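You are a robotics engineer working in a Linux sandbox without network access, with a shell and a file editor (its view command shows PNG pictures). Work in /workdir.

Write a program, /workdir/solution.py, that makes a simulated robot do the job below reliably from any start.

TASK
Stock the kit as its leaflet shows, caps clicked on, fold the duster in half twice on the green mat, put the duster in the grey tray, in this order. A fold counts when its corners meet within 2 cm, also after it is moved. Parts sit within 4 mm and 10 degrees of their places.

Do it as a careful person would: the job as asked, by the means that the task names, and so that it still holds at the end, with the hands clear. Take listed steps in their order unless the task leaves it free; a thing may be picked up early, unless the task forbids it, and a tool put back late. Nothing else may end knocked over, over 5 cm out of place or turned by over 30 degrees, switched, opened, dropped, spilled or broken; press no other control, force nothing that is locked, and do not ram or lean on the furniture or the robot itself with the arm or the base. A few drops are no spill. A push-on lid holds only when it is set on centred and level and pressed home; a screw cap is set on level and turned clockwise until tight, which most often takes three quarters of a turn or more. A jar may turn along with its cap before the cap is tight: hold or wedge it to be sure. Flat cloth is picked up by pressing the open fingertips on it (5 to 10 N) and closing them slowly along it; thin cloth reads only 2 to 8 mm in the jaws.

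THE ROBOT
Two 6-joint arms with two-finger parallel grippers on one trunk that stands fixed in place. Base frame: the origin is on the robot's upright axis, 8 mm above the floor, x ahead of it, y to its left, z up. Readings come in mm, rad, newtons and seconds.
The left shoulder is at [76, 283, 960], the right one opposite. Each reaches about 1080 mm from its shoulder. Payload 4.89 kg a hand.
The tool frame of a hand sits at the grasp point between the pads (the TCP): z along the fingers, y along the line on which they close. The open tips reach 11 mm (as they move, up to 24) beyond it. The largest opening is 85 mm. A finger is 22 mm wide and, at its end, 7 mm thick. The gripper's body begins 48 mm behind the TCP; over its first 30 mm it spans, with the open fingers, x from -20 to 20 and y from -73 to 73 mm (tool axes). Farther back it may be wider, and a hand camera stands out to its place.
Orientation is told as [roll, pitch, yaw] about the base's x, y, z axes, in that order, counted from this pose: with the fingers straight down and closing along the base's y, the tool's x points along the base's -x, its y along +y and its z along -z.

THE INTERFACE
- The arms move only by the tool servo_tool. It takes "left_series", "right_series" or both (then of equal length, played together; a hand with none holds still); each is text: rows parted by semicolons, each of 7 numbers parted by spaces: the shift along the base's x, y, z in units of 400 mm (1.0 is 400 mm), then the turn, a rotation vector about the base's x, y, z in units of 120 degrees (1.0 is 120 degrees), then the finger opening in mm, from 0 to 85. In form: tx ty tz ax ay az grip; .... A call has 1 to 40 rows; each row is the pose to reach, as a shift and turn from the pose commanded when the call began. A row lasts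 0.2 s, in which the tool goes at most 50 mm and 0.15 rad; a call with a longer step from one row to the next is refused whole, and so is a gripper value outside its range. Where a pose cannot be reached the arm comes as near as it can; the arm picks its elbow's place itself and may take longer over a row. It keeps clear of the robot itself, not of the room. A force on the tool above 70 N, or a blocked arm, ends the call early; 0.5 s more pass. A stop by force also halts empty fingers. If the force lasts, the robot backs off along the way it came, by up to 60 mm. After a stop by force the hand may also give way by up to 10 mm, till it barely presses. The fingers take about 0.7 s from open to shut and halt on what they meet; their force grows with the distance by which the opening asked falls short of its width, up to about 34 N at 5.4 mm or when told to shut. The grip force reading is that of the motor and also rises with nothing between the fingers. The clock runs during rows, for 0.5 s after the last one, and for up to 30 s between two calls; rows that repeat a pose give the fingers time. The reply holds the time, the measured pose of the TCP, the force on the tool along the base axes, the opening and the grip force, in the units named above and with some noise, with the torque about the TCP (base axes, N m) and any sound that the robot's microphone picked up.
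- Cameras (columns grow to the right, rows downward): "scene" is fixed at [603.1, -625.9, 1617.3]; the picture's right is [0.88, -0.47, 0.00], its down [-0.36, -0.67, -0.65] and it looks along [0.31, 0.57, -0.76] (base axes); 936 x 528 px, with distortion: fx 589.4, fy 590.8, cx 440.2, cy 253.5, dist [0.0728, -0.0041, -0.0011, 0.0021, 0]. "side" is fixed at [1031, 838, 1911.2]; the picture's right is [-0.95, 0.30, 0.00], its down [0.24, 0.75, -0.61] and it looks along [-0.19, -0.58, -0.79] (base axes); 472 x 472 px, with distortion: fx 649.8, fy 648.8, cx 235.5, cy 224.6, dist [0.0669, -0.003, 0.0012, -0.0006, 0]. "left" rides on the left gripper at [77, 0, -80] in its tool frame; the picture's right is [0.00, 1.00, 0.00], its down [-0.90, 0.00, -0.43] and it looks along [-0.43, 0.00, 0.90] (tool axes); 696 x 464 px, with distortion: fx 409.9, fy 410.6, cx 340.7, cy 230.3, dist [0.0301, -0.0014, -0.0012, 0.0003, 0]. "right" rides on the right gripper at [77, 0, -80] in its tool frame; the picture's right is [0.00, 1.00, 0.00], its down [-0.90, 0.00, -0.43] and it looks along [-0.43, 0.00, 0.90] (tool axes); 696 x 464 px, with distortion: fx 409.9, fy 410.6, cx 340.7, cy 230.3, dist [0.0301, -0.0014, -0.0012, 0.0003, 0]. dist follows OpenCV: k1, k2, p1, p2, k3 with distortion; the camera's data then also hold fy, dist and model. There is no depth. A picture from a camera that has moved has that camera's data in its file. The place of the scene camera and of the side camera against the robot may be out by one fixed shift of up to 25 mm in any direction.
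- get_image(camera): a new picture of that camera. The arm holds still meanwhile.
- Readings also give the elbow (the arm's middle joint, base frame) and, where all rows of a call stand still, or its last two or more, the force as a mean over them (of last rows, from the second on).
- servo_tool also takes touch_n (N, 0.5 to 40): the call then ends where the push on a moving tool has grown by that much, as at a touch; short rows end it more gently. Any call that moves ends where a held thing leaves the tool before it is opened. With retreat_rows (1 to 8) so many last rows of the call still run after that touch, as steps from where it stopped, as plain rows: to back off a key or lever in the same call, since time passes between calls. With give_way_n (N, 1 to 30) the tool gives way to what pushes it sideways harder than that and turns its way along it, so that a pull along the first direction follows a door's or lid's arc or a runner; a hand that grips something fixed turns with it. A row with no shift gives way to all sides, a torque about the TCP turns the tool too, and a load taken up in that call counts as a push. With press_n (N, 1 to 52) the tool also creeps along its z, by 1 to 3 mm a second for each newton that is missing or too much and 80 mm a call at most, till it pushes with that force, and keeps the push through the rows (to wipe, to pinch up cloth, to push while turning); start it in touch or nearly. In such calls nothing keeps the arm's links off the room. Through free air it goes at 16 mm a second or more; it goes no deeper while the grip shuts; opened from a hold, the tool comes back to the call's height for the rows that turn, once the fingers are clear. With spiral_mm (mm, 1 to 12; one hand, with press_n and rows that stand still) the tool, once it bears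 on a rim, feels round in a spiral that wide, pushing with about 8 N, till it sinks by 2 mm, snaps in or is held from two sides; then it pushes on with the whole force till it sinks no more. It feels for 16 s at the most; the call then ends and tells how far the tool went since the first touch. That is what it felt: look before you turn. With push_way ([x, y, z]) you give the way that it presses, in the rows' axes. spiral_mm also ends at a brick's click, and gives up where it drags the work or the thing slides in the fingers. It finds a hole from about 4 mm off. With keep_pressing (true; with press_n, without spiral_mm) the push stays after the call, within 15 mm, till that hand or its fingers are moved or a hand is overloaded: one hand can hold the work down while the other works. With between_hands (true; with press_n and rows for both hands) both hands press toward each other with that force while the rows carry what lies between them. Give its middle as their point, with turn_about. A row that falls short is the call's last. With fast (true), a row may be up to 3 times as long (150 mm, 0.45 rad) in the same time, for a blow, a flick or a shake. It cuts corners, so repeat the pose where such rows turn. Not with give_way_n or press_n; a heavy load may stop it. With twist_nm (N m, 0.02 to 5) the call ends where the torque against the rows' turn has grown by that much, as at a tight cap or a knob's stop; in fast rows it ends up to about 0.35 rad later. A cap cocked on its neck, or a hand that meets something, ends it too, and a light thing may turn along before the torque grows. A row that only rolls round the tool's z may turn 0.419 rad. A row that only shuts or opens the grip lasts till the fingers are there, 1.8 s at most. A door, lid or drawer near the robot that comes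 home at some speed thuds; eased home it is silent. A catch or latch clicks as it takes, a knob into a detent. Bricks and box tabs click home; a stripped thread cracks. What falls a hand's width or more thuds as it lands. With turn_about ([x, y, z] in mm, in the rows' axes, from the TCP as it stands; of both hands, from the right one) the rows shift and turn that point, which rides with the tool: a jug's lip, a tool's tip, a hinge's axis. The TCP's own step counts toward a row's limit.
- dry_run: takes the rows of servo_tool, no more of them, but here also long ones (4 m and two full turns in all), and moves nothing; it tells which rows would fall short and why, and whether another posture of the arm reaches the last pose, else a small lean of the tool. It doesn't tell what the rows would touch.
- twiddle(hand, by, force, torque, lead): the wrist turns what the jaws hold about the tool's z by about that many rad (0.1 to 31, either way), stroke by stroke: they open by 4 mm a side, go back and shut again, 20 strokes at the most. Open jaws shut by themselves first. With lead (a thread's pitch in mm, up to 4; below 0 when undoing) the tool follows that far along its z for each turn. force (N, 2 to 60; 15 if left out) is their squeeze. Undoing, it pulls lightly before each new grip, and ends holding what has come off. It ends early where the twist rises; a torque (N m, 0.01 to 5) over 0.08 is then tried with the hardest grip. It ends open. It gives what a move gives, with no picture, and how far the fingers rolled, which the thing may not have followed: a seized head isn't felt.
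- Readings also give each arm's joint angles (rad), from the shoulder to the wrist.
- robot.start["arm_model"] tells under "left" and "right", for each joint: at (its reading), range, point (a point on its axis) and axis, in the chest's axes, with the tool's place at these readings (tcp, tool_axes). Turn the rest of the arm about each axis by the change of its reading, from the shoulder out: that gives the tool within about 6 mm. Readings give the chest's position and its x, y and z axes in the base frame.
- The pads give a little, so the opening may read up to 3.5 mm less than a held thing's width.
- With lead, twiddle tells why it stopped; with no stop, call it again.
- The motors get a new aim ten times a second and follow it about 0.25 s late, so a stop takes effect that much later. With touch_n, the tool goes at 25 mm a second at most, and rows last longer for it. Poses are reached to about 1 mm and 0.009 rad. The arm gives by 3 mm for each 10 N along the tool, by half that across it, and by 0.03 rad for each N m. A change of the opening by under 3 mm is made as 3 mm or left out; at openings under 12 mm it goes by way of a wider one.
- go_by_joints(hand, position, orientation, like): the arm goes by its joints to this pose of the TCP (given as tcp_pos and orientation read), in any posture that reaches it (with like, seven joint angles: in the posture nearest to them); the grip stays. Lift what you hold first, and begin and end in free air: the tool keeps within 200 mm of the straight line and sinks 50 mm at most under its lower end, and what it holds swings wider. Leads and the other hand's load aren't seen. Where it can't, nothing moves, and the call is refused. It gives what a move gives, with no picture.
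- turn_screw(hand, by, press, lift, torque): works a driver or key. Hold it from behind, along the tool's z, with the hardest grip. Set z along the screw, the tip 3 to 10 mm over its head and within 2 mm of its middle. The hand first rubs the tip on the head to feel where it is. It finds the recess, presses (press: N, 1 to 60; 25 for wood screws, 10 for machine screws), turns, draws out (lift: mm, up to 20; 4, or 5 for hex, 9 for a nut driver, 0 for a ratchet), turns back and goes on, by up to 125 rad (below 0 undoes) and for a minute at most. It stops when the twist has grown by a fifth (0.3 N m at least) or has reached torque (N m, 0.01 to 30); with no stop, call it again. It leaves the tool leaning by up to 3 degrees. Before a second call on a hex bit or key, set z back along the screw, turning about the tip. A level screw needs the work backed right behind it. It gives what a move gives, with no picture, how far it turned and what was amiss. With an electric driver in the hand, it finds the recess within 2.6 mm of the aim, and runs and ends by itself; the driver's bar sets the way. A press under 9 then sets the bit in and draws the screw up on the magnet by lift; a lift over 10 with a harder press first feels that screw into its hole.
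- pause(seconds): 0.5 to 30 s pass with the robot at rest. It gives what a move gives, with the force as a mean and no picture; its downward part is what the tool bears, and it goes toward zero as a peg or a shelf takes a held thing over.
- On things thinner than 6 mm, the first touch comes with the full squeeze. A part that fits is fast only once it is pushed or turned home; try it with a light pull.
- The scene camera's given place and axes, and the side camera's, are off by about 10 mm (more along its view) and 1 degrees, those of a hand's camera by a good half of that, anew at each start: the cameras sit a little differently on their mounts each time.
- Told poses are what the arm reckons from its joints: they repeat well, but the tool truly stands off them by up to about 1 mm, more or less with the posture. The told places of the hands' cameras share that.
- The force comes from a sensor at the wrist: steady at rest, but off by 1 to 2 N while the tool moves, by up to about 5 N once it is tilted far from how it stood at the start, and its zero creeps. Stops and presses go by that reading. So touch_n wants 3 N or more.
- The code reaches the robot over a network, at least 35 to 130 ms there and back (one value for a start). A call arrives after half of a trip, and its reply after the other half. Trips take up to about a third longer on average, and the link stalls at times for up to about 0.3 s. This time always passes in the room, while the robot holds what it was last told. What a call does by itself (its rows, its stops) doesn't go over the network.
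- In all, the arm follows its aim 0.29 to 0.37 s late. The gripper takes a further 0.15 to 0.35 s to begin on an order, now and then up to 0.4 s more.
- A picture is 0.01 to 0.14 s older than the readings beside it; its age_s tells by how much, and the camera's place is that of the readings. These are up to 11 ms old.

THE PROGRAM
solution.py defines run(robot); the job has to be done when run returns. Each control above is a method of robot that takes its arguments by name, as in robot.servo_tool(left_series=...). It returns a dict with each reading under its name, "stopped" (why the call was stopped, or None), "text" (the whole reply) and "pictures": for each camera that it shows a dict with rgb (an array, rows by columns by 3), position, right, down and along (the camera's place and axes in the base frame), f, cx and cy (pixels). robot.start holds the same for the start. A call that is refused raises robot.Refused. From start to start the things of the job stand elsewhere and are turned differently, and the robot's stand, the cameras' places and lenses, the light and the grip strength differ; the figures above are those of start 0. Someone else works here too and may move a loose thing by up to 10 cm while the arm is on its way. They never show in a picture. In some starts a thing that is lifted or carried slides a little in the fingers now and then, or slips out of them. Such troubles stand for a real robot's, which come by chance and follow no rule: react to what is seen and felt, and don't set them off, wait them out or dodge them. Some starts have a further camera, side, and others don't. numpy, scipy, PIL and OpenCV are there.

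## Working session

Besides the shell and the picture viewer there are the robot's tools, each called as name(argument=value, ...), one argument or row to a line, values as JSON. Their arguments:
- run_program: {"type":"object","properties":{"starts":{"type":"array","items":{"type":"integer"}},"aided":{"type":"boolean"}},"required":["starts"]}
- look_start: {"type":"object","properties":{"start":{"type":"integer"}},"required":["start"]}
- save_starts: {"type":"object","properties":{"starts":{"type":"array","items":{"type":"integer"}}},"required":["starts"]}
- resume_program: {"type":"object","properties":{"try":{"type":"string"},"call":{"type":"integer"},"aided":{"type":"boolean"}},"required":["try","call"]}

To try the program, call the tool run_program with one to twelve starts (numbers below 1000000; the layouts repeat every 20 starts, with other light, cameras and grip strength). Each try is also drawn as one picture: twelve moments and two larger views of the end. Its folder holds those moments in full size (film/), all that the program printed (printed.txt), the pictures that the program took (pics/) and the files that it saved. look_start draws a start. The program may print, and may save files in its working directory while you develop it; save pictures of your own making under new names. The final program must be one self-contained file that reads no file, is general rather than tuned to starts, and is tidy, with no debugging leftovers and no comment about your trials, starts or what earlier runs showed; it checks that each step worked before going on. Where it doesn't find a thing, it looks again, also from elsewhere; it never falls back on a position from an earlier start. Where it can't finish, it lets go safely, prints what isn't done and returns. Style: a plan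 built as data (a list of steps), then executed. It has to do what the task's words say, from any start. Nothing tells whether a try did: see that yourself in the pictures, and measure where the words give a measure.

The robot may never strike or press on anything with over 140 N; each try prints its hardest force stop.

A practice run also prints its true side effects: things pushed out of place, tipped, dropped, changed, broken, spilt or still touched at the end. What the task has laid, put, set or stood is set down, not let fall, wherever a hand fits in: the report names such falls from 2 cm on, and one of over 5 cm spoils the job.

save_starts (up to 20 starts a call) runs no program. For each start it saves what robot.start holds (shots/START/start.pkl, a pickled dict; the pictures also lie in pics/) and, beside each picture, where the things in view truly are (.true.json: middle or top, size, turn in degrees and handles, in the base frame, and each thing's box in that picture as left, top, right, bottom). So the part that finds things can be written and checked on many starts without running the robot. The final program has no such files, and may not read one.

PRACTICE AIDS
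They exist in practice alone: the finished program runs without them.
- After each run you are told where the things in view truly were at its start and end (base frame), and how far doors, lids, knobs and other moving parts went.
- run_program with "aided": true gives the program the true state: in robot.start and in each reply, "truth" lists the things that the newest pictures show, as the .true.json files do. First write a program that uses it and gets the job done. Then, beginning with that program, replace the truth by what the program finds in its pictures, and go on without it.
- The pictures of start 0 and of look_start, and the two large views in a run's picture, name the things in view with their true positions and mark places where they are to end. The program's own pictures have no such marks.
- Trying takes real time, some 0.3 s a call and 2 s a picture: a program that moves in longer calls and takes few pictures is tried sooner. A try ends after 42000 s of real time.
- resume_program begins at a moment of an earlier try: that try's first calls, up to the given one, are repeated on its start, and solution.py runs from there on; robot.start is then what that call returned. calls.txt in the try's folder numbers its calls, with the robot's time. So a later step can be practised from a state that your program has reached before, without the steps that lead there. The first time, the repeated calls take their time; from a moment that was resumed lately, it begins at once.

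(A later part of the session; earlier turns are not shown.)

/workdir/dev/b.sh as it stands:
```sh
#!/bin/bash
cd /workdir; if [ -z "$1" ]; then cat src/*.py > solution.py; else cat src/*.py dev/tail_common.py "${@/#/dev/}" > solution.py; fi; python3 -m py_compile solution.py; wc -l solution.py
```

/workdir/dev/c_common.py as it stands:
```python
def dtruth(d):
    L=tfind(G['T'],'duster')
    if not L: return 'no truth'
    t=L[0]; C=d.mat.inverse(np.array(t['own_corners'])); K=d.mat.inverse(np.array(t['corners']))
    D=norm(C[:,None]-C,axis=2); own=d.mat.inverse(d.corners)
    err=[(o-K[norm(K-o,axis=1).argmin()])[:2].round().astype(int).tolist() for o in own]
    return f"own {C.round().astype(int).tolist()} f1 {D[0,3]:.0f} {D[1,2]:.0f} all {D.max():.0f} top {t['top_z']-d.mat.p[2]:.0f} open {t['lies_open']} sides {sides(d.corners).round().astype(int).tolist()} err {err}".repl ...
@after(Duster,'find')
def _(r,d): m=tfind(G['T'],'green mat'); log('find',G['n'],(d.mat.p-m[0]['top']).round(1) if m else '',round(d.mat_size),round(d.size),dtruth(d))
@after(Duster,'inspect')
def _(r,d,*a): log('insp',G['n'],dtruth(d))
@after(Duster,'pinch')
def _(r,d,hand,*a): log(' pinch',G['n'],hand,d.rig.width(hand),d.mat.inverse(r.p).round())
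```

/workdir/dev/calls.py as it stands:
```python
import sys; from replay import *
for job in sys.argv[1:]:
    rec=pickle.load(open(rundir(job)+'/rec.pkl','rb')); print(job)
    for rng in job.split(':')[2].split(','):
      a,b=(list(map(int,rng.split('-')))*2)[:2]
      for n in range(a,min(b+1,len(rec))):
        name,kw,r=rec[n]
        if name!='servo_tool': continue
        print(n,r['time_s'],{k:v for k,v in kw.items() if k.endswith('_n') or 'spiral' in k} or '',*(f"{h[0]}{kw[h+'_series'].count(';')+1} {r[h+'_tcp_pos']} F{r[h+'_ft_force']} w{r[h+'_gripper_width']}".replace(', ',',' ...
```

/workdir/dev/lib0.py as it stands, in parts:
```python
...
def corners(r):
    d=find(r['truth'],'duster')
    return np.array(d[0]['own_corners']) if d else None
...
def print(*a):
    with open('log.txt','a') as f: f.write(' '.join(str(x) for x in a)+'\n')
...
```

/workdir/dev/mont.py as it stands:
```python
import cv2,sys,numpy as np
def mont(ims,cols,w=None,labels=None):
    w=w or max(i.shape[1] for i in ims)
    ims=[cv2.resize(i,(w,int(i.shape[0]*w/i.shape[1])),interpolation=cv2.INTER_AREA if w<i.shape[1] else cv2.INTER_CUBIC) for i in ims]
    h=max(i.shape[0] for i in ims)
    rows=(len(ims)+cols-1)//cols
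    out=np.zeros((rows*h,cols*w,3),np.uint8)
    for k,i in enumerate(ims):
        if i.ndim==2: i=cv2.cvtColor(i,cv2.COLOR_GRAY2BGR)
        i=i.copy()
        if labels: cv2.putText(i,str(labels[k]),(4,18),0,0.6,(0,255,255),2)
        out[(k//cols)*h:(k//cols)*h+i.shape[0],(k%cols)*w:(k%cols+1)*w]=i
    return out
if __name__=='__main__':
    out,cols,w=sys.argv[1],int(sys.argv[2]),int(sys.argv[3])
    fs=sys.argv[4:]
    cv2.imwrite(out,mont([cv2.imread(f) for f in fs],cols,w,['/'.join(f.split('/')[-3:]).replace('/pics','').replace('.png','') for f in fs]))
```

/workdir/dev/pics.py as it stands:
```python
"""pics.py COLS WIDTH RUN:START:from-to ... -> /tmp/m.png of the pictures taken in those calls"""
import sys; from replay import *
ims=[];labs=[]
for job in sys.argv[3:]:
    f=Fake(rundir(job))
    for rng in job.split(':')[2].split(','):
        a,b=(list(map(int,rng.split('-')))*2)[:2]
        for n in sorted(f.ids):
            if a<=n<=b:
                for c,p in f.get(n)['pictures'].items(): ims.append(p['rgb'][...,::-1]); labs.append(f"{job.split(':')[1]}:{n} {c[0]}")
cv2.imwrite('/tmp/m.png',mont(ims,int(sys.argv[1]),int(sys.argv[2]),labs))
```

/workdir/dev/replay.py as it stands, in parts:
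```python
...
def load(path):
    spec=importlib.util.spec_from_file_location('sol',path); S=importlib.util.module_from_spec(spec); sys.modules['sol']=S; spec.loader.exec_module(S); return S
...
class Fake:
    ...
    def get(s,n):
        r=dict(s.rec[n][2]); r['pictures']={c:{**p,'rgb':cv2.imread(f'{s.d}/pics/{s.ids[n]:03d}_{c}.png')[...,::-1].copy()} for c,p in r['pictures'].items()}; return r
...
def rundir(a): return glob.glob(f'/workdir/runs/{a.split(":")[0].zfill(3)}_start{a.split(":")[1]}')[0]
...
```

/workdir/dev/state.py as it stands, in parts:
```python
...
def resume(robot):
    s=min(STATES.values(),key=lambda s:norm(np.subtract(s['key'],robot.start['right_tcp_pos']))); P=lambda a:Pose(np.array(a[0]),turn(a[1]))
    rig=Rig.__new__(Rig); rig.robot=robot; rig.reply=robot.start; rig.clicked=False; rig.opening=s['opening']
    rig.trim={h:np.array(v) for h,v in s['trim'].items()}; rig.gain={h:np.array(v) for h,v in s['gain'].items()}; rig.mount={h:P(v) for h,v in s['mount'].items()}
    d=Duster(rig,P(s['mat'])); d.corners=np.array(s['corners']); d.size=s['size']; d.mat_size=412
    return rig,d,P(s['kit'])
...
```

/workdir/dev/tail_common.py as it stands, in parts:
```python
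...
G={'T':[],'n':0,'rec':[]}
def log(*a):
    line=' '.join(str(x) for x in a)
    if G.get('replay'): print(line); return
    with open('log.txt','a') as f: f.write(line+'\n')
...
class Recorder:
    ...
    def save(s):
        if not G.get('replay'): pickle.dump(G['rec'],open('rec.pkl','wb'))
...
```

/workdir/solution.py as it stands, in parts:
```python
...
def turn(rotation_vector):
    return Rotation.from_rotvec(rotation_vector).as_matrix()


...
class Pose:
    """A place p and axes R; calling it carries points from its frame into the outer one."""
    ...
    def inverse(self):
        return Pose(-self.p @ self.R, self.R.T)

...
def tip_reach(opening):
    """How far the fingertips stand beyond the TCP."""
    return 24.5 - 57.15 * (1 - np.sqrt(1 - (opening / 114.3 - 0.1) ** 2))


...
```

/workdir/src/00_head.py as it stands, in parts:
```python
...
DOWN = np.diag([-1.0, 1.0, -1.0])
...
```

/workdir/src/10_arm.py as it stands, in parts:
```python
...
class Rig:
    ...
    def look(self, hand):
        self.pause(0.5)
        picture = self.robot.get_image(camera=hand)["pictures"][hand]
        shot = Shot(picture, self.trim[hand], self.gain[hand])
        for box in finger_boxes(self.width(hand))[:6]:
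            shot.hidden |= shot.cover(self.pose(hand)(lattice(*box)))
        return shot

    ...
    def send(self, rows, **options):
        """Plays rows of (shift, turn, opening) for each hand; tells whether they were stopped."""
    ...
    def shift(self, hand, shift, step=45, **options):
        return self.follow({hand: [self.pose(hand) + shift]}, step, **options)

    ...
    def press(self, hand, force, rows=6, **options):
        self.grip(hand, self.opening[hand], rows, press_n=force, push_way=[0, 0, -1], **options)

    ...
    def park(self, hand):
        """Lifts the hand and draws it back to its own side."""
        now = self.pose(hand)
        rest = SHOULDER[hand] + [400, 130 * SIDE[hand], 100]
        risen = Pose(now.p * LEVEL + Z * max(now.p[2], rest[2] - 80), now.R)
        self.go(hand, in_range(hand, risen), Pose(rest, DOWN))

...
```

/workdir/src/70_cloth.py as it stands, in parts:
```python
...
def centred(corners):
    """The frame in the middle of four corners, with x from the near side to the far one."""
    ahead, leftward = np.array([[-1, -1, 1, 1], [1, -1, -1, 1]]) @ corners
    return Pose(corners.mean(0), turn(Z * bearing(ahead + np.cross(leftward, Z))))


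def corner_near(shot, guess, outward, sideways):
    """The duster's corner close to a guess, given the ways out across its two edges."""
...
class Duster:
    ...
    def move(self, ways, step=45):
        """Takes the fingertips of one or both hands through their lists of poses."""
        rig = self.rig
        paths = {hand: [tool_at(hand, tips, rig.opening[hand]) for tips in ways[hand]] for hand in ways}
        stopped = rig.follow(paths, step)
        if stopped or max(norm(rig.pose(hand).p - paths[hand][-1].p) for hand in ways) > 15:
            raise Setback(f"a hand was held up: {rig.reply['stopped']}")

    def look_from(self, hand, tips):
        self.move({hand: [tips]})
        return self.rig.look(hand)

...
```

View /tmp/m.png

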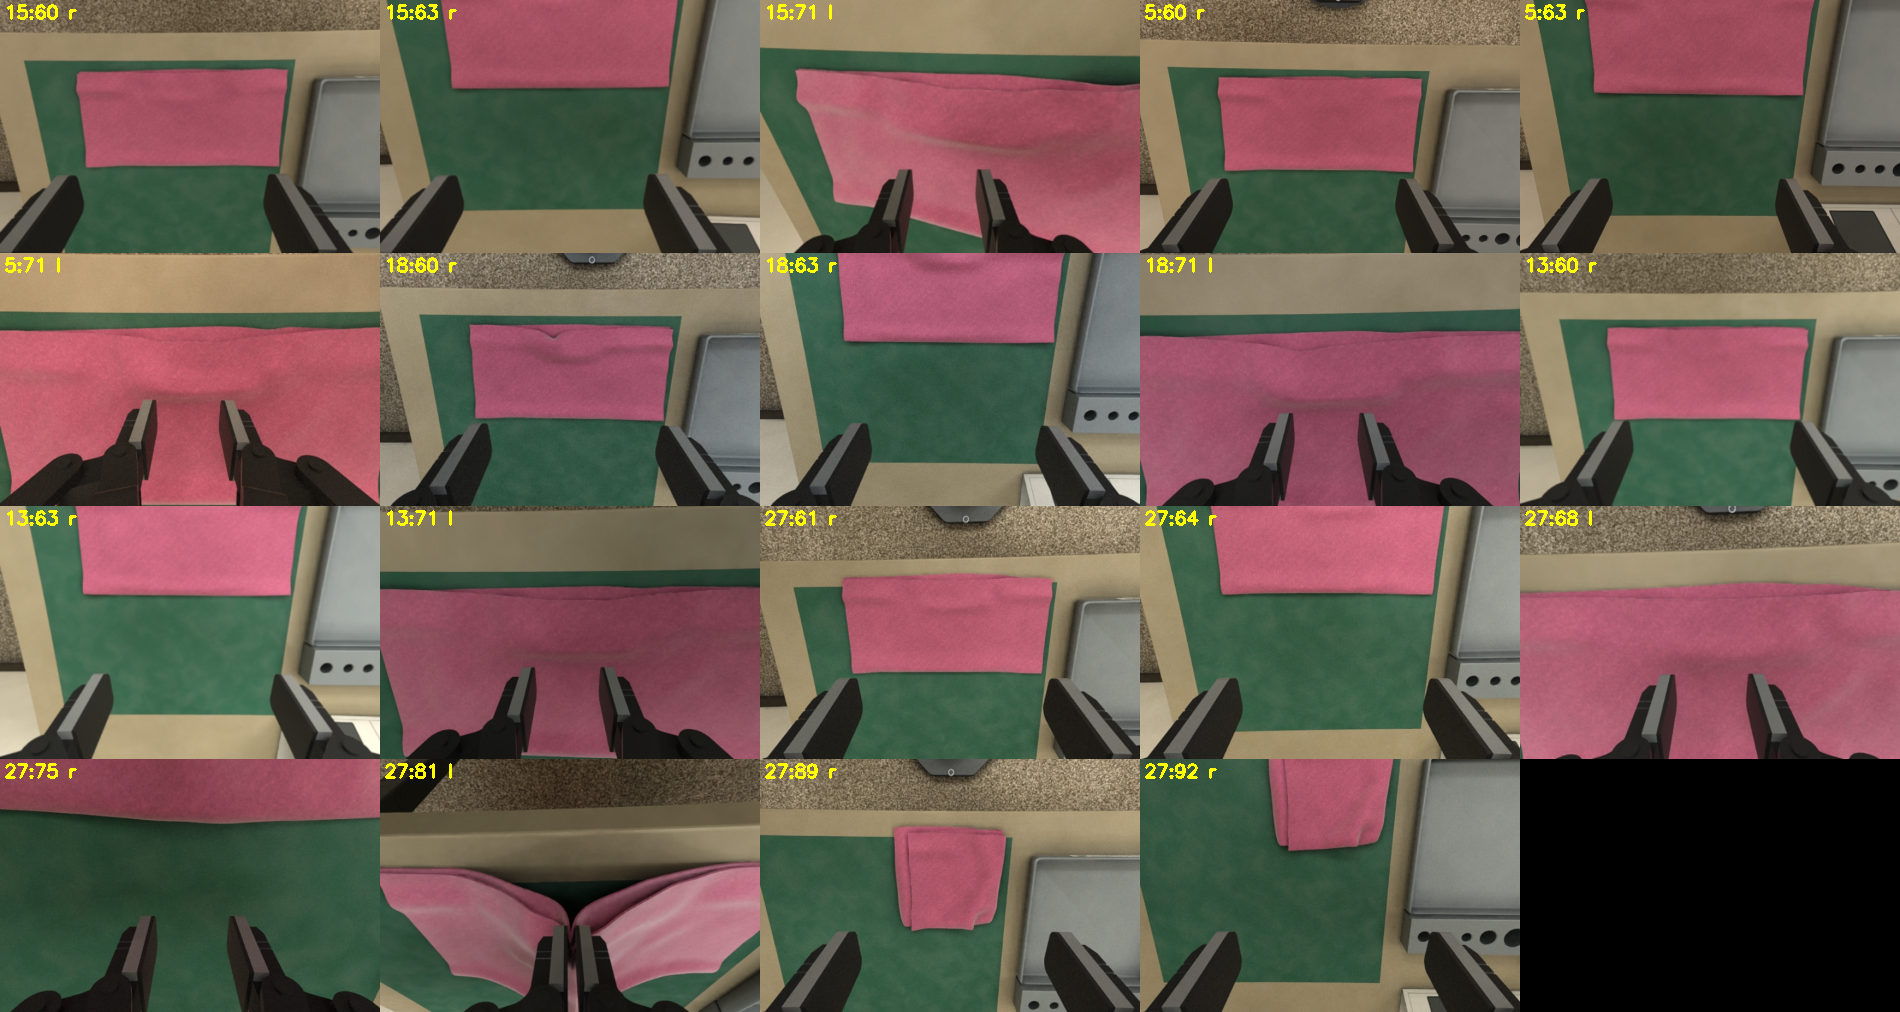

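```bash
cd /workdir/dev; python3 calls.py 032:27:97-113 032:15:97-107; ls ../runs/032_start27/film | tr '\n' ' '; python3 pics.py 4 470 032:27:93-120 032:18:93-120 032:15:93-120
```

```text
032:27:97-113
97 202.7  l2 [437.4,-15.7,779.1] F[0.0,0.8,-0.3] w44.4 
98 204.5 {'touch_n': 4} l1 [437.3,-15.6,766.4] F[0.7,0.1,0.8] w44.4 stopped in row 1 (left hand): th
99 207.9 {'press_n': 7} l14 [434.6,-35.9,769.2] F[-0.5,5.8,7.8] w9.9 
100 209.4  l4 [424.2,-38.4,772.6] F[0.4,2.9,8.8] w9.9 
101 213.6  r13 [539.1,-45.1,843.7] F[0.1,-0.5,-0.3] w44.4 
104 216.6  r2 [566.2,-43.8,778.5] F[1.4,-0.7,-0.7] w44.4 
105 218.2 {'touch_n': 4} r1 [566.0,-43.6,765.5] F[0.9,-0.7,1.2] w44.4 stopped in row 1 (right hand): t
106 221.6 {'press_n': 7} r14 [563.0,-63.7,767.9] F[1.0,3.0,5.6] w3.9 
107 222.5  r1 [561.5,-69.6,769.9] F[1.0,-0.3,-0.6] w3.9 
108 226.4  l16 [410.8,-95.6,922.9] F[0.5,0.4,-0.1] w9.9 r16 [549.2,-127.7,925.3] F[1.2,-0.2,-1.9] w3.7 
109 231.5  l22 [517.7,228.3,905.5] F[0.8,1.6,-0.3] w2.8 r22 [495.4,88.2,906.9] F[0.6,-0.8,-0.5] w3.7 
111 238.3  l23 [659.4,205.6,780.1] F[-1.0,1.1,1.7] w3.9 r23 [637.5,64.4,780.9] F[0.5,-0.6,-0.5] w3.7 
112 241.0  l10 [674.2,253.6,928.3] F[0.7,0.6,-0.9] w29.9 r10 [635.2,14.7,931.0] F[1.2,-0.6,-1.0] w29.7 
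113 245.1  l17 [458.8,549.4,1059.7] F[0.1,0.6,0.4] w29.9 
032:15:97-107
97 218.4  l2 [674.9,-155.3,764.1] F[0.3,0.2,-0.3] w44.0 
98 220.0 {'touch_n': 4} l1 [675.4,-155.4,750.8] F[-0.1,0.2,0.7] w44.0 stopped in row 1 (left hand): th
99 224.2 {'press_n': 7} l14 [679.2,-175.4,753.4] F[-0.4,5.0,7.2] w9.7 
100 225.8  l4 [670.0,-180.5,757.0] F[0.5,3.7,7.2] w9.7 
101 230.1  r13 [791.5,-140.9,828.6] F[-0.4,-0.6,-0.2] w44.3 
104 233.4  r2 [795.7,-139.6,763.0] F[0.4,-0.7,-0.3] w44.3 
105 234.9 {'touch_n': 4} r1 [795.9,-140.0,752.2] F[-0.8,-1.0,1.5] w44.3 stopped in row 1 (right hand): t
106 239.2 {'press_n': 7} r14 [799.0,-161.6,754.7] F[-2.9,-1.0,5.0] w3.5 
107 240.1  r1 [800.0,-164.2,756.1] F[-0.9,-0.1,0.8] w3.5 
00_0s.png 01_18s.png 02_35s.png 03_55s.png 04_86s.png 05_101s.png 06_122s.png 07_136s.png 08_166s.png 09_203s.png 10_226s.png 11_252s.png 
```

View /tmp/m.png

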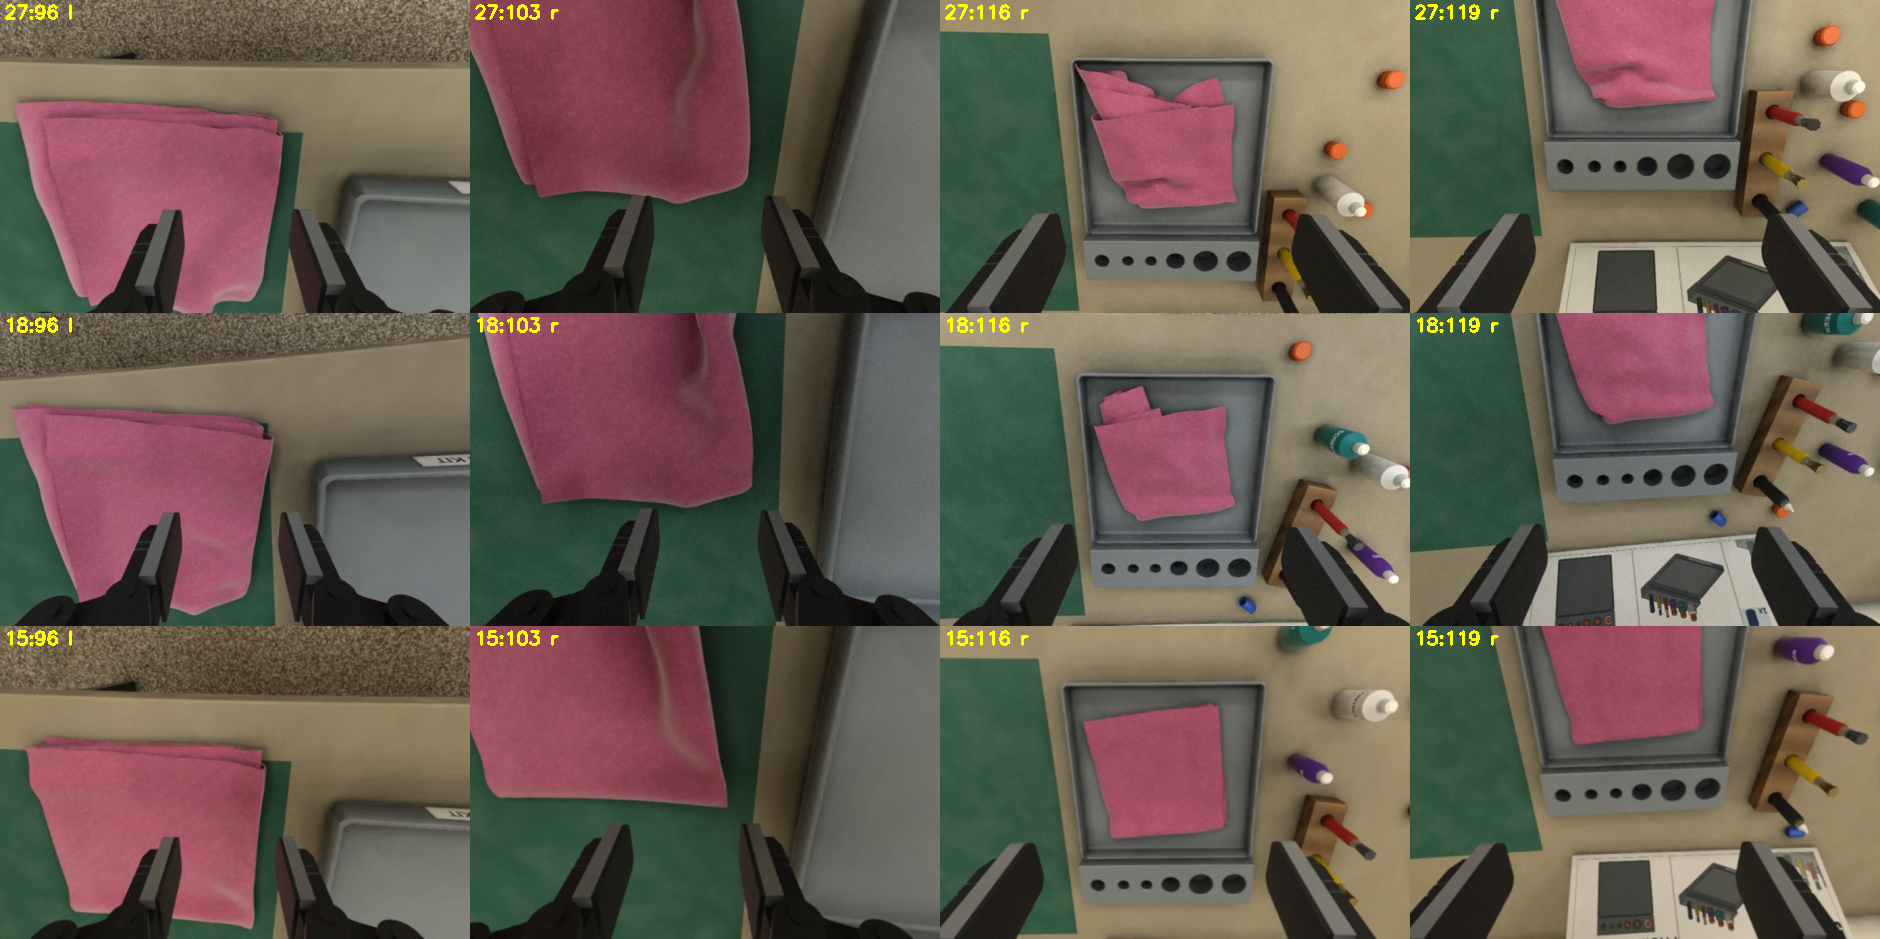

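```bash
cd /workdir/dev; cat replay.py | head -50; python3 - <<'E'
import pickle,numpy as np
rec=pickle.load(open('/workdir/runs/032_start27/rec.pkl','rb'))
for n in list(range(43,56))+list(range(77,90)):
    name,kw,r=rec[n]
    t=[t for t in r.get('truth') or [] if t['name']=='duster']
    print(n,name,r.get('time_s'),np.round(t[0]['own_corners'][2]) if t else None)
print(t)
E
```

```text
"""replay.py RUN [calls to dump fits at...]: replays a recorded run through solution.py (or the run's own with OWN=1)."""
import sys,os,pickle,glob,cv2,numpy as np,importlib.util
sys.path.insert(0,'/workdir/dev')
from mont import mont
def load(path):
    spec=importlib.util.spec_from_file_location('sol',path); S=importlib.util.module_from_spec(spec); sys.modules['sol']=S; spec.loader.exec_module(S); return S
class End(BaseException): pass
class Fake:
    class Refused(Exception): pass
    def __init__(s,d,last=10**9):
        s.d=d; s.rec=pickle.load(open(d+'/rec.pkl','rb')); s.n=0; s.ids=dict(zip([n for n,r in enumerate(s.rec) if r[2]['pictures']],sorted({int(os.path.basename(f).split('_')[0]) for f in glob.glob(d+'/pics/*.png')}))); s.start=s.get(0); s.last=last
    def get(s,n):
        r=dict(s.rec[n][2]); r['pictures']={c:{**p,'rgb':cv2.imread(f'{s.d}/pics/{s.ids[n]:03d}_{c}.png')[...,::-1].copy()} for c,p in r['pictures'].items()}; return r
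    def __getattr__(s,name):
        def call(**kw):
            s.n+=1
            if s.n>=len(s.rec) or s.n>s.last or s.rec[s.n][0]!=name: raise End(s.n)
            return s.get(s.n)
        return call
def overlay(S,model,images,n0,n1,scale=3):
    out={}
    for (rgb,mask),a,b in zip(images,model(n0),model(n1)):
        if id(rgb) not in out: out[id(rgb)]=[cv2.resize((np.clip(rgb,0,1)**.7*255).astype(np.uint8)[...,::-1],None,fx=scale,fy=scale,interpolation=cv2.INTER_CUBIC),[]]
        im,pts=out[id(rgb)]
        m=cv2.resize(np.nan_to_num(mask),None,fx=scale,fy=scale)>.5; near=np.zeros(m.shape,np.uint8); h=cv2.convexHull((b*scale+1).astype(np.int32)); cv2.fillConvexPoly(near,h,1); cv2.polylines(near,[h],True,1,30)
        im[(cv2.morphologyEx(m.astype(np.uint8),cv2.MORPH_GRADIENT,np.ones((2,2)))>0)&(near>0)]=(255,255,0)
        cv2.polylines(im,[h],True,(0,255,0),1)
        for p in S.match_outline(rgb,mask,b,2)[2]: cv2.circle(im,tuple((p*scale+1).round().astype(int)),2,(0,0,255),-1)
        pts.append(b*scale)
    res=[]
    for im,pts in out.values():
        p=np.clip(np.vstack(pts),0,im.shape[1::-1]); c=(p.min(0)+p.max(0))/2; r=max(np.ptp(p,axis=0).max()/2+40,120)
        res.append(cv2.getRectSubPix(im,(int(2*r),int(2*r)),tuple(map(float,c))))
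    return res
def rundir(a): return glob.glob(f'/workdir/runs/{a.split(":")[0].zfill(3)}_start{a.split(":")[1]}')[0]
if __name__=='__main__':
    ims=[]
    for job in sys.argv[1:]:
        d=rundir(job); at=[int(x) for x in job.split(':')[2].split(',')] if job.count(':')>1 else []
        ids=sorted(Fake(d).ids); at=[max(i for i in ids if i<=a) for a in at]
        S=load(d+'/solution.py' if os.environ.get('OWN') else '/workdir/solution.py'); S.G['replay']=True
        if not os.environ.get('V'): 
            S.log=lambda *a: print(*a) if (not at or S.G['n'] in at) else None
        old=S.fit_outlines
        def new(model,images,spread,*a,old=old,S=S,at=at,**k):
            r=old(model,images,spread,*a,**k)
            if S.G['n'] in at: ims.extend(overlay(S,model,images,np.zeros(len(spread)),r[0])); print(S.G['n'],r)
            return r
        S.fit_outlines=new
        try: S.run(Fake(d,max(at) if at else 10**9))
43 servo_tool 85.6 [ 760. -402.  742.]
44 servo_tool 89.0 [ 407. -324.  755.]
45 servo_tool 91.7 [ 349. -314.  753.]
46 pause 94.3 [ 351. -314.  753.]
47 servo_tool 101.0 [ 363. -317.  742.]
48 pause 102.0 [ 363. -317.  742.]
49 get_image None [ 363. -317.  742.]
50 pause 103.2 [ 363. -317.  742.]
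51 get_image None [ 363. -317.  742.]
52 servo_tool 106.1 [ 363. -317.  742.]
53 servo_tool 107.3 [ 363. -317.  742.]
54 servo_tool 110.8 [ 363. -317.  742.]
55 servo_tool 112.0 [ 363. -316.  742.]
77 servo_tool 157.0 [ 355. -299.  742.]
78 servo_tool 165.7 [ 358. -299.  742.]
79 servo_tool 167.8 [ 364. -285.  742.]
80 pause 168.8 [ 364. -285.  742.]
81 get_image None [ 364. -285.  742.]
82 servo_tool 172.4 [ 391. -198.  770.]
83 pause 174.0 [ 390. -200.  770.]
84 servo_tool 180.3 [ 396. -151.  750.]
85 servo_tool 182.9 [ 397. -150.  748.]
86 servo_tool 186.6 [ 397. -150.  748.]
87 servo_tool 188.3 [ 397. -150.  748.]
88 pause 189.3 [ 397. -150.  748.]
89 get_image None [ 397. -150.  748.]
[{'name': 'duster', 'centre': [482.0, -96.0, 748.0], 'corners': [[417.0, -2.0, 754.0], [386.0, -170.0, 743.0], [550.0, -189.0, 744.0], [569.0, -39.0, 752.0]], 'top_z': 772.0, 'own_corners': [[387.0, -168.0, 742.0], [397.0, -149.0, 752.0], [397.0, -150.0, 748.0], [386.0, -170.0, 743.0]], 'lies_open': 0.26}]
```

```bash
cd /workdir/dev; cat > tr.py <<'E'
"""tr.py RUN:START:a-b : tips and true corners in the mat frame"""
import sys; from replay import *
S=load('/workdir/solution.py')
def frame(rec):
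    m=[t for r in rec for t in r[2].get('truth') or [] if t['name']=='green mat'][0]
    return S.Pose(np.array(m['top']),S.turn(S.Z*np.radians((m['yaw']+45)%90-45)))
def tips(r,h,M):
    R=S.Rotation.from_euler('xyz',r[h+'_orientation']).as_matrix()@S.DOWN
    return M.inverse(np.array(r[h+'_tcp_pos'])+R[:,2]*S.tip_reach(r[h+'_gripper_width']))
f=lambda v:','.join(f'{x:.0f}' for x in v)
if __name__=='__main__':
  for job in sys.argv[1:]:
    rec=pickle.load(open(rundir(job)+'/rec.pkl','rb')); print(job); M=frame(rec)
    for rng in job.split(':')[2].split(','):
      a,b=(list(map(int,rng.split('-')))*2)[:2]
      for n in range(a,min(b+1,len(rec))):
        name,kw,r=rec[n]
        if name=='get_image' or (name=='pause' and kw['seconds']<1) or kw.get('touch_n'): continue
        t=[t for t in r.get('truth') or [] if t['name']=='duster']
        print(n,name[0],*(f"{h[0]} {f(tips(r,h,M))} w{r[h+'_gripper_width']}" for h in ('left','right') if h+'_series' in kw),'|',*([f(c) for c in M.inverse(t[0]['own_corners'])] if t else ''))
E
python3 tr.py 031:27:43-48 031:18:43-58 032:18:43-58,71-85 032:27:64-85,99-112 032:15:71-85,99-112
```

```text
031:27:43-48
43 s r -109,-190,2 w2.3 | -175,120,1 -122,-201,1 182,-147,1 127,170,1
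44 s l -200,185,306 w2.3 r -203,-121,305 w2.3 | -206,197,292 -209,-130,292 -232,-128,12 -225,197,14
45 p | -206,197,292 -209,-130,292 -206,-129,10 -195,197,13
46 s l -132,184,44 w2.3 r -135,-122,44 w2.3 | -138,197,30 -140,-132,31 -202,-129,2 -204,193,2
031:18:43-58
43 s r -103,-166,2 w2.3 | -174,143,1 -112,-180,1 188,-116,1 124,199,1
44 s l -200,183,307 w2.3 r -200,-122,304 w2.3 | -211,196,296 -209,-134,292 -214,-129,10 -223,196,17
45 p | -210,196,296 -209,-134,292 -197,-129,10 -190,196,16
46 s l -132,184,44 w2.3 r -131,-122,44 w2.3 | -142,197,33 -139,-133,32 -191,-132,1 -194,192,1
51 s l -152,183,8 w2.3 r -151,-120,8 w2.3 | -166,196,2 -165,-132,3 -191,-132,1 -194,192,1
53 s l -174,183,3 w44.9 | -192,196,3 -165,-132,3 -191,-132,1 -195,192,1
55 s r -172,-121,2 w44.6 | -191,196,3 -193,-132,3 -191,-132,1 -195,192,1
56 s l -175,234,155 w44.6 r -173,-171,155 w44.6 | -192,196,3 -194,-132,3 -191,-132,1 -195,192,1
57 s l -92,597,294 w44.6 | -192,196,3 -194,-132,3 -191,-132,1 -195,192,1
58 s r -159,32,276 w84.8 | -192,196,3 -194,-132,3 -191,-132,1 -195,192,1
032:18:43-58,71-85
43 s r -104,-166,2 w2.6 | -174,143,1 -114,-180,1 187,-118,1 125,199,1
44 s l -137,186,307 w2.6 r -136,-119,306 w2.6 | -148,200,296 -141,-131,292 -172,-126,13 -153,195,17
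45 s l -233,185,307 w2.6 r -231,-119,307 w2.6 | -243,198,296 -235,-131,293 -238,-128,13 -236,197,16
46 p | -243,198,296 -235,-131,293 -232,-128,12 -226,197,16
47 s l -137,186,44 w2.6 r -135,-119,44 w2.6 | -146,200,33 -140,-131,30 -221,-128,1 -209,201,1
52 s l -173,185,8 w2.6 r -178,-120,8 w2.6 | -186,199,3 -192,-131,2 -221,-128,1 -209,201,1
54 s l -195,185,3 w43.9 | -216,198,3 -192,-132,2 -221,-128,1 -209,201,1
56 s r -200,-120,2 w44.6 | -216,198,3 -221,-129,2 -222,-128,1 -209,201,1
57 s l -194,235,155 w43.6 r -202,-170,155 w44.6 | -217,198,3 -221,-129,2 -222,-128,1 -209,201,1
58 s l -93,597,294 w43.6 | -217,198,3 -221,-129,2 -222,-128,1 -209,201,1
71 s l -214,27,3 w2.3 | -225,194,3 -239,-113,2 -238,-109,1 -220,191,1
72 s l -215,28,5 w2.3 | -225,194,3 -238,-112,2 -238,-109,1 -220,191,1
73 s r -14,23,70 w36.0 | -225,194,3 -238,-112,2 -238,-109,1 -220,191,1
76 s r -73,24,17 w36.0 | -225,194,3 -238,-112,2 -238,-109,1 -220,191,1
78 s r -72,24,2 w2.3 | -220,195,3 -228,-114,2 -232,-108,1 -220,191,1
79 s l -216,28,49 w2.3 r -73,23,46 w2.3 | -221,187,3 -225,-102,2 -229,-97,1 -221,185,1
82 s l -217,3,169 w2.3 r -72,-1,168 w2.3 | -226,20,10 -218,-8,32 -218,-1,25 -225,20,1
83 p | -226,19,10 -217,-7,32 -218,-3,25 -224,20,1
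84 s l -212,177,11 w2.3 r -68,172,11 w2.6 | -227,27,1 -217,37,17 -219,39,13 -222,18,1
85 s l -262,185,162 w30.4 r -18,177,162 w29.7 | -235,43,1 -228,58,7 -224,54,5 -231,31,1
032:27:64-85,99-112
65 s r -92,-342,308 w84.9 | -214,202,3 -222,-129,2 -225,-127,1 -210,203,1
66 s l -179,29,60 w36.3 | -214,202,3 -222,-129,2 -225,-127,1 -210,203,1
69 s l -216,29,16 w36.3 | -214,202,3 -222,-129,2 -225,-127,1 -210,203,1
71 s l -215,29,3 w6.0 | -224,193,3 -234,-112,3 -235,-111,1 -220,193,1
72 s l -216,29,5 w4.4 | -224,193,3 -236,-111,3 -235,-110,1 -220,193,1
73 s r -18,24,70 w36.1 | -224,193,3 -236,-111,3 -235,-110,1 -220,193,1
76 s r -69,25,16 w36.1 | -224,193,3 -236,-111,3 -235,-110,1 -220,193,1
78 s r -68,24,2 w7.1 | -217,195,4 -230,-111,3 -232,-110,1 -220,193,1
79 s l -216,30,49 w3.9 r -69,25,47 w2.1 | -219,188,3 -226,-96,3 -228,-95,1 -221,186,1
82 s l -217,4,169 w3.9 r -68,0,168 w2.1 | -220,21,4 -216,-14,35 -215,-5,29 -227,18,5
83 p | -220,14,3 -218,-18,35 -216,-7,29 -225,10,5
84 s l -212,177,12 w4.4 r -63,173,12 w2.1 | -223,23,1 -217,44,12 -217,43,9 -225,22,2
85 s l -262,186,162 w30.4 r -13,178,162 w29.9 | -224,24,1 -217,45,11 -216,44,7 -224,22,2
99 s l -197,160,4 w9.9 | -224,24,1 -217,46,10 -215,42,7 -223,21,2
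100 s l -198,158,9 w9.9 | -224,24,1 -217,45,10 -215,42,7 -223,20,2
101 s r -93,167,81 w44.4 | -224,24,1 -217,45,10 -215,42,7 -223,20,2
104 s r -66,173,16 w44.4 | -224,24,1 -217,45,10 -215,42,7 -223,20,2
106 s r -66,153,3 w3.9 | -223,24,1 -215,43,11 -214,40,8 -220,19,1
107 s r -67,149,5 w3.9 | -223,24,1 -215,43,11 -214,39,8 -219,18,1
108 s l -202,100,159 w9.9 r -70,90,160 w3.7 | -208,65,1 -209,85,38 -186,71,15 -207,53,1
109 s l -156,427,142 w2.8 r -157,294,142 w3.7 | -161,417,5 -163,433,20 -192,262,30 -182,256,1
110 p | -161,417,5 -164,433,20 -192,262,30 -182,256,1
111 s l -12,427,16 w3.9 r -13,293,16 w3.7 | -159,417,5 -127,437,22 -156,256,11 -175,246,20
112 s l -5,477,165 w29.9 r -7,243,166 w29.7 | -159,417,5 -126,437,22 -155,256,10 -175,246,20
032:15:71-85,99-112
71 s l -212,32,3 w4.1 | -227,187,2 -219,-123,3 -219,-123,1 -221,189,1
72 s l -213,31,4 w4.1 | -228,186,2 -219,-123,3 -219,-123,1 -222,187,1
73 s r -12,25,70 w36.5 | -228,186,2 -219,-123,3 -219,-123,1 -222,187,1
76 s r -66,29,14 w36.5 | -228,187,2 -219,-123,3 -219,-123,1 -222,187,1
78 s r -64,28,3 w4.3 | -219,185,3 -217,-124,3 -219,-123,1 -218,185,1
79 s l -213,32,48 w3.5 r -65,28,45 w4.1 | -219,175,3 -219,-113,3 -220,-112,1 -218,175,1
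82 s l -214,6,167 w3.5 r -64,3,168 w4.1 | -220,12,13 -216,-3,13 -216,-1,11 -218,8,11
83 p | -220,11,14 -216,-2,13 -216,-1,12 -218,8,11
84 s l -210,180,11 w4.1 r -60,177,11 w4.3 | -222,34,1 -216,22,6 -217,25,5 -218,26,2
85 s l -259,188,161 w30.0 r -10,181,161 w30.5 | -222,34,1 -215,23,6 -215,26,5 -216,26,2
99 s l -197,154,2 w9.7 | -222,34,1 -216,25,7 -215,27,5 -216,27,2
100 s l -198,153,7 w9.7 | -222,34,1 -216,25,7 -215,26,5 -216,27,2
101 s r -81,173,80 w44.3 | -222,34,1 -216,25,7 -215,26,5 -216,27,2
104 s r -77,174,14 w44.3 | -222,34,1 -216,25,7 -215,26,5 -216,27,2
106 s r -76,151,3 w3.5 | -222,34,1 -211,22,6 -212,25,5 -216,27,2
107 s r -76,151,5 w3.5 | -222,34,1 -211,22,6 -212,25,5 -216,27,2
108 s l -199,93,159 w9.2 r -76,91,159 w3.5 | -196,87,10 -204,69,25 -196,77,13 -199,86,11
109 s l -161,421,140 w9.2 r -160,298,141 w3.5 | -151,422,5 -177,426,5 -165,418,5 -157,420,5
110 p | -151,422,5 -178,428,5 -165,418,5 -157,420,5
111 s l -17,421,14 w9.2 r -17,298,14 w3.5 | -150,422,5 -158,426,9 -161,418,7 -157,420,6
112 s l -11,471,164 w30.0 r -11,248,166 w29.7 | -150,422,5 -157,426,10 -159,418,8 -157,420,6
```

```bash
cd /workdir/dev; cat c2.py | head -20; python3 state.py 032:15:92 031:10:95 031:18:95 031:13:63 031:5:63 032:27:92 && cat > c3.py <<'E'
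def run(robot):
    robot=Recorder(robot)
    try:
        rig,d,kit=resume(robot)
        square=centred(d.corners); (ahead,leftward,_),upright=square.R.T,square.R@DOWN
        rig.park('right'); hand='left'; rig.opening[hand]=44; corner=d.corners[0]
        inset=Pose(-17*leftward+16*ahead,turn(-ahead*0.1)@upright)
        corner=corner_near(d.look_from(hand,inset+corner+80*Z),corner,leftward,-ahead)
        d.move({hand:[inset+corner+16*Z]}); rig.shift(hand,-25*Z,touch_n=4); rig.press(hand,7,3); rig.look(hand)
        for a,b in ((44,32),(32,24),(24,16)):
            rig.send({hand:[(-leftward*(a-g)/2,0*Z,g) for g in [*range(a,b-1,-4),b]]},press_n=7,push_way=[0,0,-1],keep_pressing=True); rig.look(hand)
        rig.send({hand:[(-leftward*4,0*Z,0)]*3},press_n=7,push_way=[0,0,-1]); rig.look(hand)
        rig.shift(hand,20*Z,step=10); rig.look(hand)
        rig.shift(hand,30*Z,step=10); rig.look(hand)
        rig.shift(hand,30*Z,step=10); rig.look(hand)
    except Exception: log('FAIL',G['n'],traceback.format_exc()[-400:])
    finally: robot.save()
E
./b.sh c_common.py st.py c3.py
```

```text
def edge_near(shot,guess,outward):
    steps=np.arange(-30,30,0.25); band=lattice(steps,np.arange(-24,25,3))@[outward,np.cross(Z,outward)]
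    pink=shot.at(shot.mask('pink'),guess+band+2*Z).reshape(len(steps),-1)>0.5
    e=steps[0]+0.25*pink.sum(0); log('edge',e)
    return guess+outward*np.median(e)
def run(robot):
  robot=Recorder(robot); rig,d,kit=resume(robot)
  try:
    rig.park('right'); ahead,left,_=centred(d.corners).R.T; near=d.corners[:2].mean(0)-3*left; far=d.corners[2:].mean(0)-3*left
    A=turn(Z*bearing(ahead))@DOWN; rig.opening=dict.fromkeys(HANDS,36)
    d.axes={'left':turn(left*0.15)@A,'right':A}
    d.move({'left':[near+40*ahead+60*Z]}); near=edge_near(rig.look('left'),near,-ahead)
    d.axes['left']=turn(-left*0.38)@A
    if STROKE:
        d.move({'left':[near+ahead*22+14*Z]}); rig.shift('left',-25*Z,touch_n=4); rig.shift('left',ahead*STROKE,step=2,press_n=4,push_way=[0,0,-1]); rig.shift('left',14*Z)
    near=near+ahead*9
    d.move({'left':[near+14*Z]}); rig.look('left'); log(dtruth(d)[:90])
    d.rub('left',np.arange(36,-1,-4),0*Z,7); log(brief(rig.reply)); d.move({'left':[near+5*Z]})
    d.move({'right':[far+40*ahead+70*Z]}); far=edge_near(rig.look('right'),far,ahead)-ahead*9
    d.move({'right':[far+16*Z]}); d.rub('right',np.arange(36,-1,-4),0*Z,7); log(brief(rig.reply,'right'))
1508 solution.py
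```

resume_program(
  try="032_start15",
  call=92,
  aided=true,
)

```text
start 15: the program ran to its end; ended at 241 s after 30 calls; force stops 0; side effects: kit cloth is still touched; picture: runs/033_start15/film.png
truly, at the start (base frame, mm): contact cleaner bottle middle [660.0, 254.0, 767.0], turned -4.0 degrees; screen cleaner bottle middle [595.0, 168.0, 767.0], turned -52.0 degrees; swab tube middle [739.0, 215.0, 767.0], turned 67.0 degrees; soft brush middle [807.0, 264.0, 785.0], turned -89.0 degrees; brass brush middle [867.0, 266.0, 785.0], turned -89.0 degrees; contact pen middle [927.0, 267.0, 782.0], turned -89.0 degrees; bottle cap middle [644.0, 346.0, 736.0], turned 113.0 degrees; bottle cap middle [711.0, 392.0, 736.0], turned 151.0 degrees; bottle cap middle [785.0, 397.0, 736.0], turned -122.0 degrees; pen cap middle [999.0, 341.0, 736.0], turned -83.0 degrees; duster middle [907.0, -286.0, 729.0], its own corners [[698.0, -183.0, 729.0], [795.0, -496.0, 728.0], [1112.0, -384.0, 728.0], [1020.0, -97.0, 728.0]], 96% lying open; green mat top [896.0, -303.0, 727.0], turned -82.0 degrees; grey tray top [780.0, 44.0, 731.0], turned -82.0 degrees; small microphone middle [632.0, 442.0, 742.0], turned -85.0 degrees; spare battery pack middle [600.0, 559.0, 770.0], turned -82.0 degrees; cleaning kit middle [812.0, 49.0, 747.0], turned -82.0 degrees
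truly, at the end (base frame, mm): contact cleaner bottle middle [660.0, 254.0, 767.0], turned -4.0 degrees; screen cleaner bottle middle [595.0, 168.0, 767.0], turned -52.0 degrees; swab tube middle [739.0, 215.0, 767.0], turned 67.0 degrees; soft brush middle [807.0, 264.0, 785.0], turned -89.0 degrees; brass brush middle [867.0, 266.0, 785.0], turned -89.0 degrees; contact pen middle [927.0, 267.0, 782.0], turned -89.0 degrees; bottle cap middle [644.0, 346.0, 736.0], turned 113.0 degrees; bottle cap middle [711.0, 392.0, 736.0], turned 151.0 degrees; bottle cap middle [785.0, 397.0, 736.0], turned -122.0 degrees; pen cap middle [999.0, 341.0, 736.0], turned -83.0 degrees; duster middle [736.0, -213.0, 757.0], its own corners [[666.0, -290.0, 728.0], [667.0, -286.0, 734.0], [667.0, -289.0, 731.0], [667.0, -288.0, 730.0]], 20% lying open; green mat top [896.0, -303.0, 727.0], turned -82.0 degrees; grey tray top [780.0, 44.0, 731.0], turned -82.0 degrees; cleaning kit middle [812.0, 49.0, 747.0], turned -82.0 degrees
```

```bash
cd /workdir/dev; python3 tr.py 033:15:7-30; cat > zoom.py <<'E'
"""zoom.py COLS WIDTH x0,y0,x1,y1 RUN:START:a-b ..."""
import sys; from replay import *
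ims=[];labs=[]; x0,y0,x1,y1=map(int,sys.argv[3].split(','))
for job in sys.argv[4:]:
    f=Fake(rundir(job))
    for rng in job.split(':')[2].split(','):
        a,b=(list(map(int,rng.split('-')))*2)[:2]
        for n in sorted(f.ids):
            if a<=n<=b:
                for c,p in f.get(n)['pictures'].items(): ims.append(np.uint8(255*(p['rgb'][y0:y1,x0:x1,::-1]/255)**.7)); labs.append(f"{job.split(':')[1]}:{n} {c[0]}")
cv2.imwrite('/tmp/m.png',mont(ims,int(sys.argv[1]),int(sys.argv[2]),labs))
E
python3 zoom.py 4 450 170,150,530,420 033:15:7-30
```

```text
033:15:7-30
7 s l -206,175,2 w44.3 | -222,34,1 -215,23,6 -215,26,5 -216,26,2
10 s l -206,170,1 w32.4 | -222,34,1 -216,26,7 -216,27,5 -216,27,2
13 s l -206,165,2 w23.2 | -222,34,1 -216,26,7 -216,27,5 -216,27,2
16 s l -205,162,2 w15.7 | -222,34,1 -217,25,7 -216,27,4 -216,27,2
19 s l -205,157,3 w5.7 | -222,34,1 -217,25,7 -216,27,5 -216,27,2
22 s l -206,157,18 w3.5 | -222,34,1 -217,24,7 -216,26,5 -216,26,2
25 s l -206,157,48 w3.5 | -222,34,1 -219,29,7 -218,29,4 -218,29,2
28 s l -206,157,78 w3.5 | -226,45,1 -224,49,7 -225,46,4 -225,47,3
```

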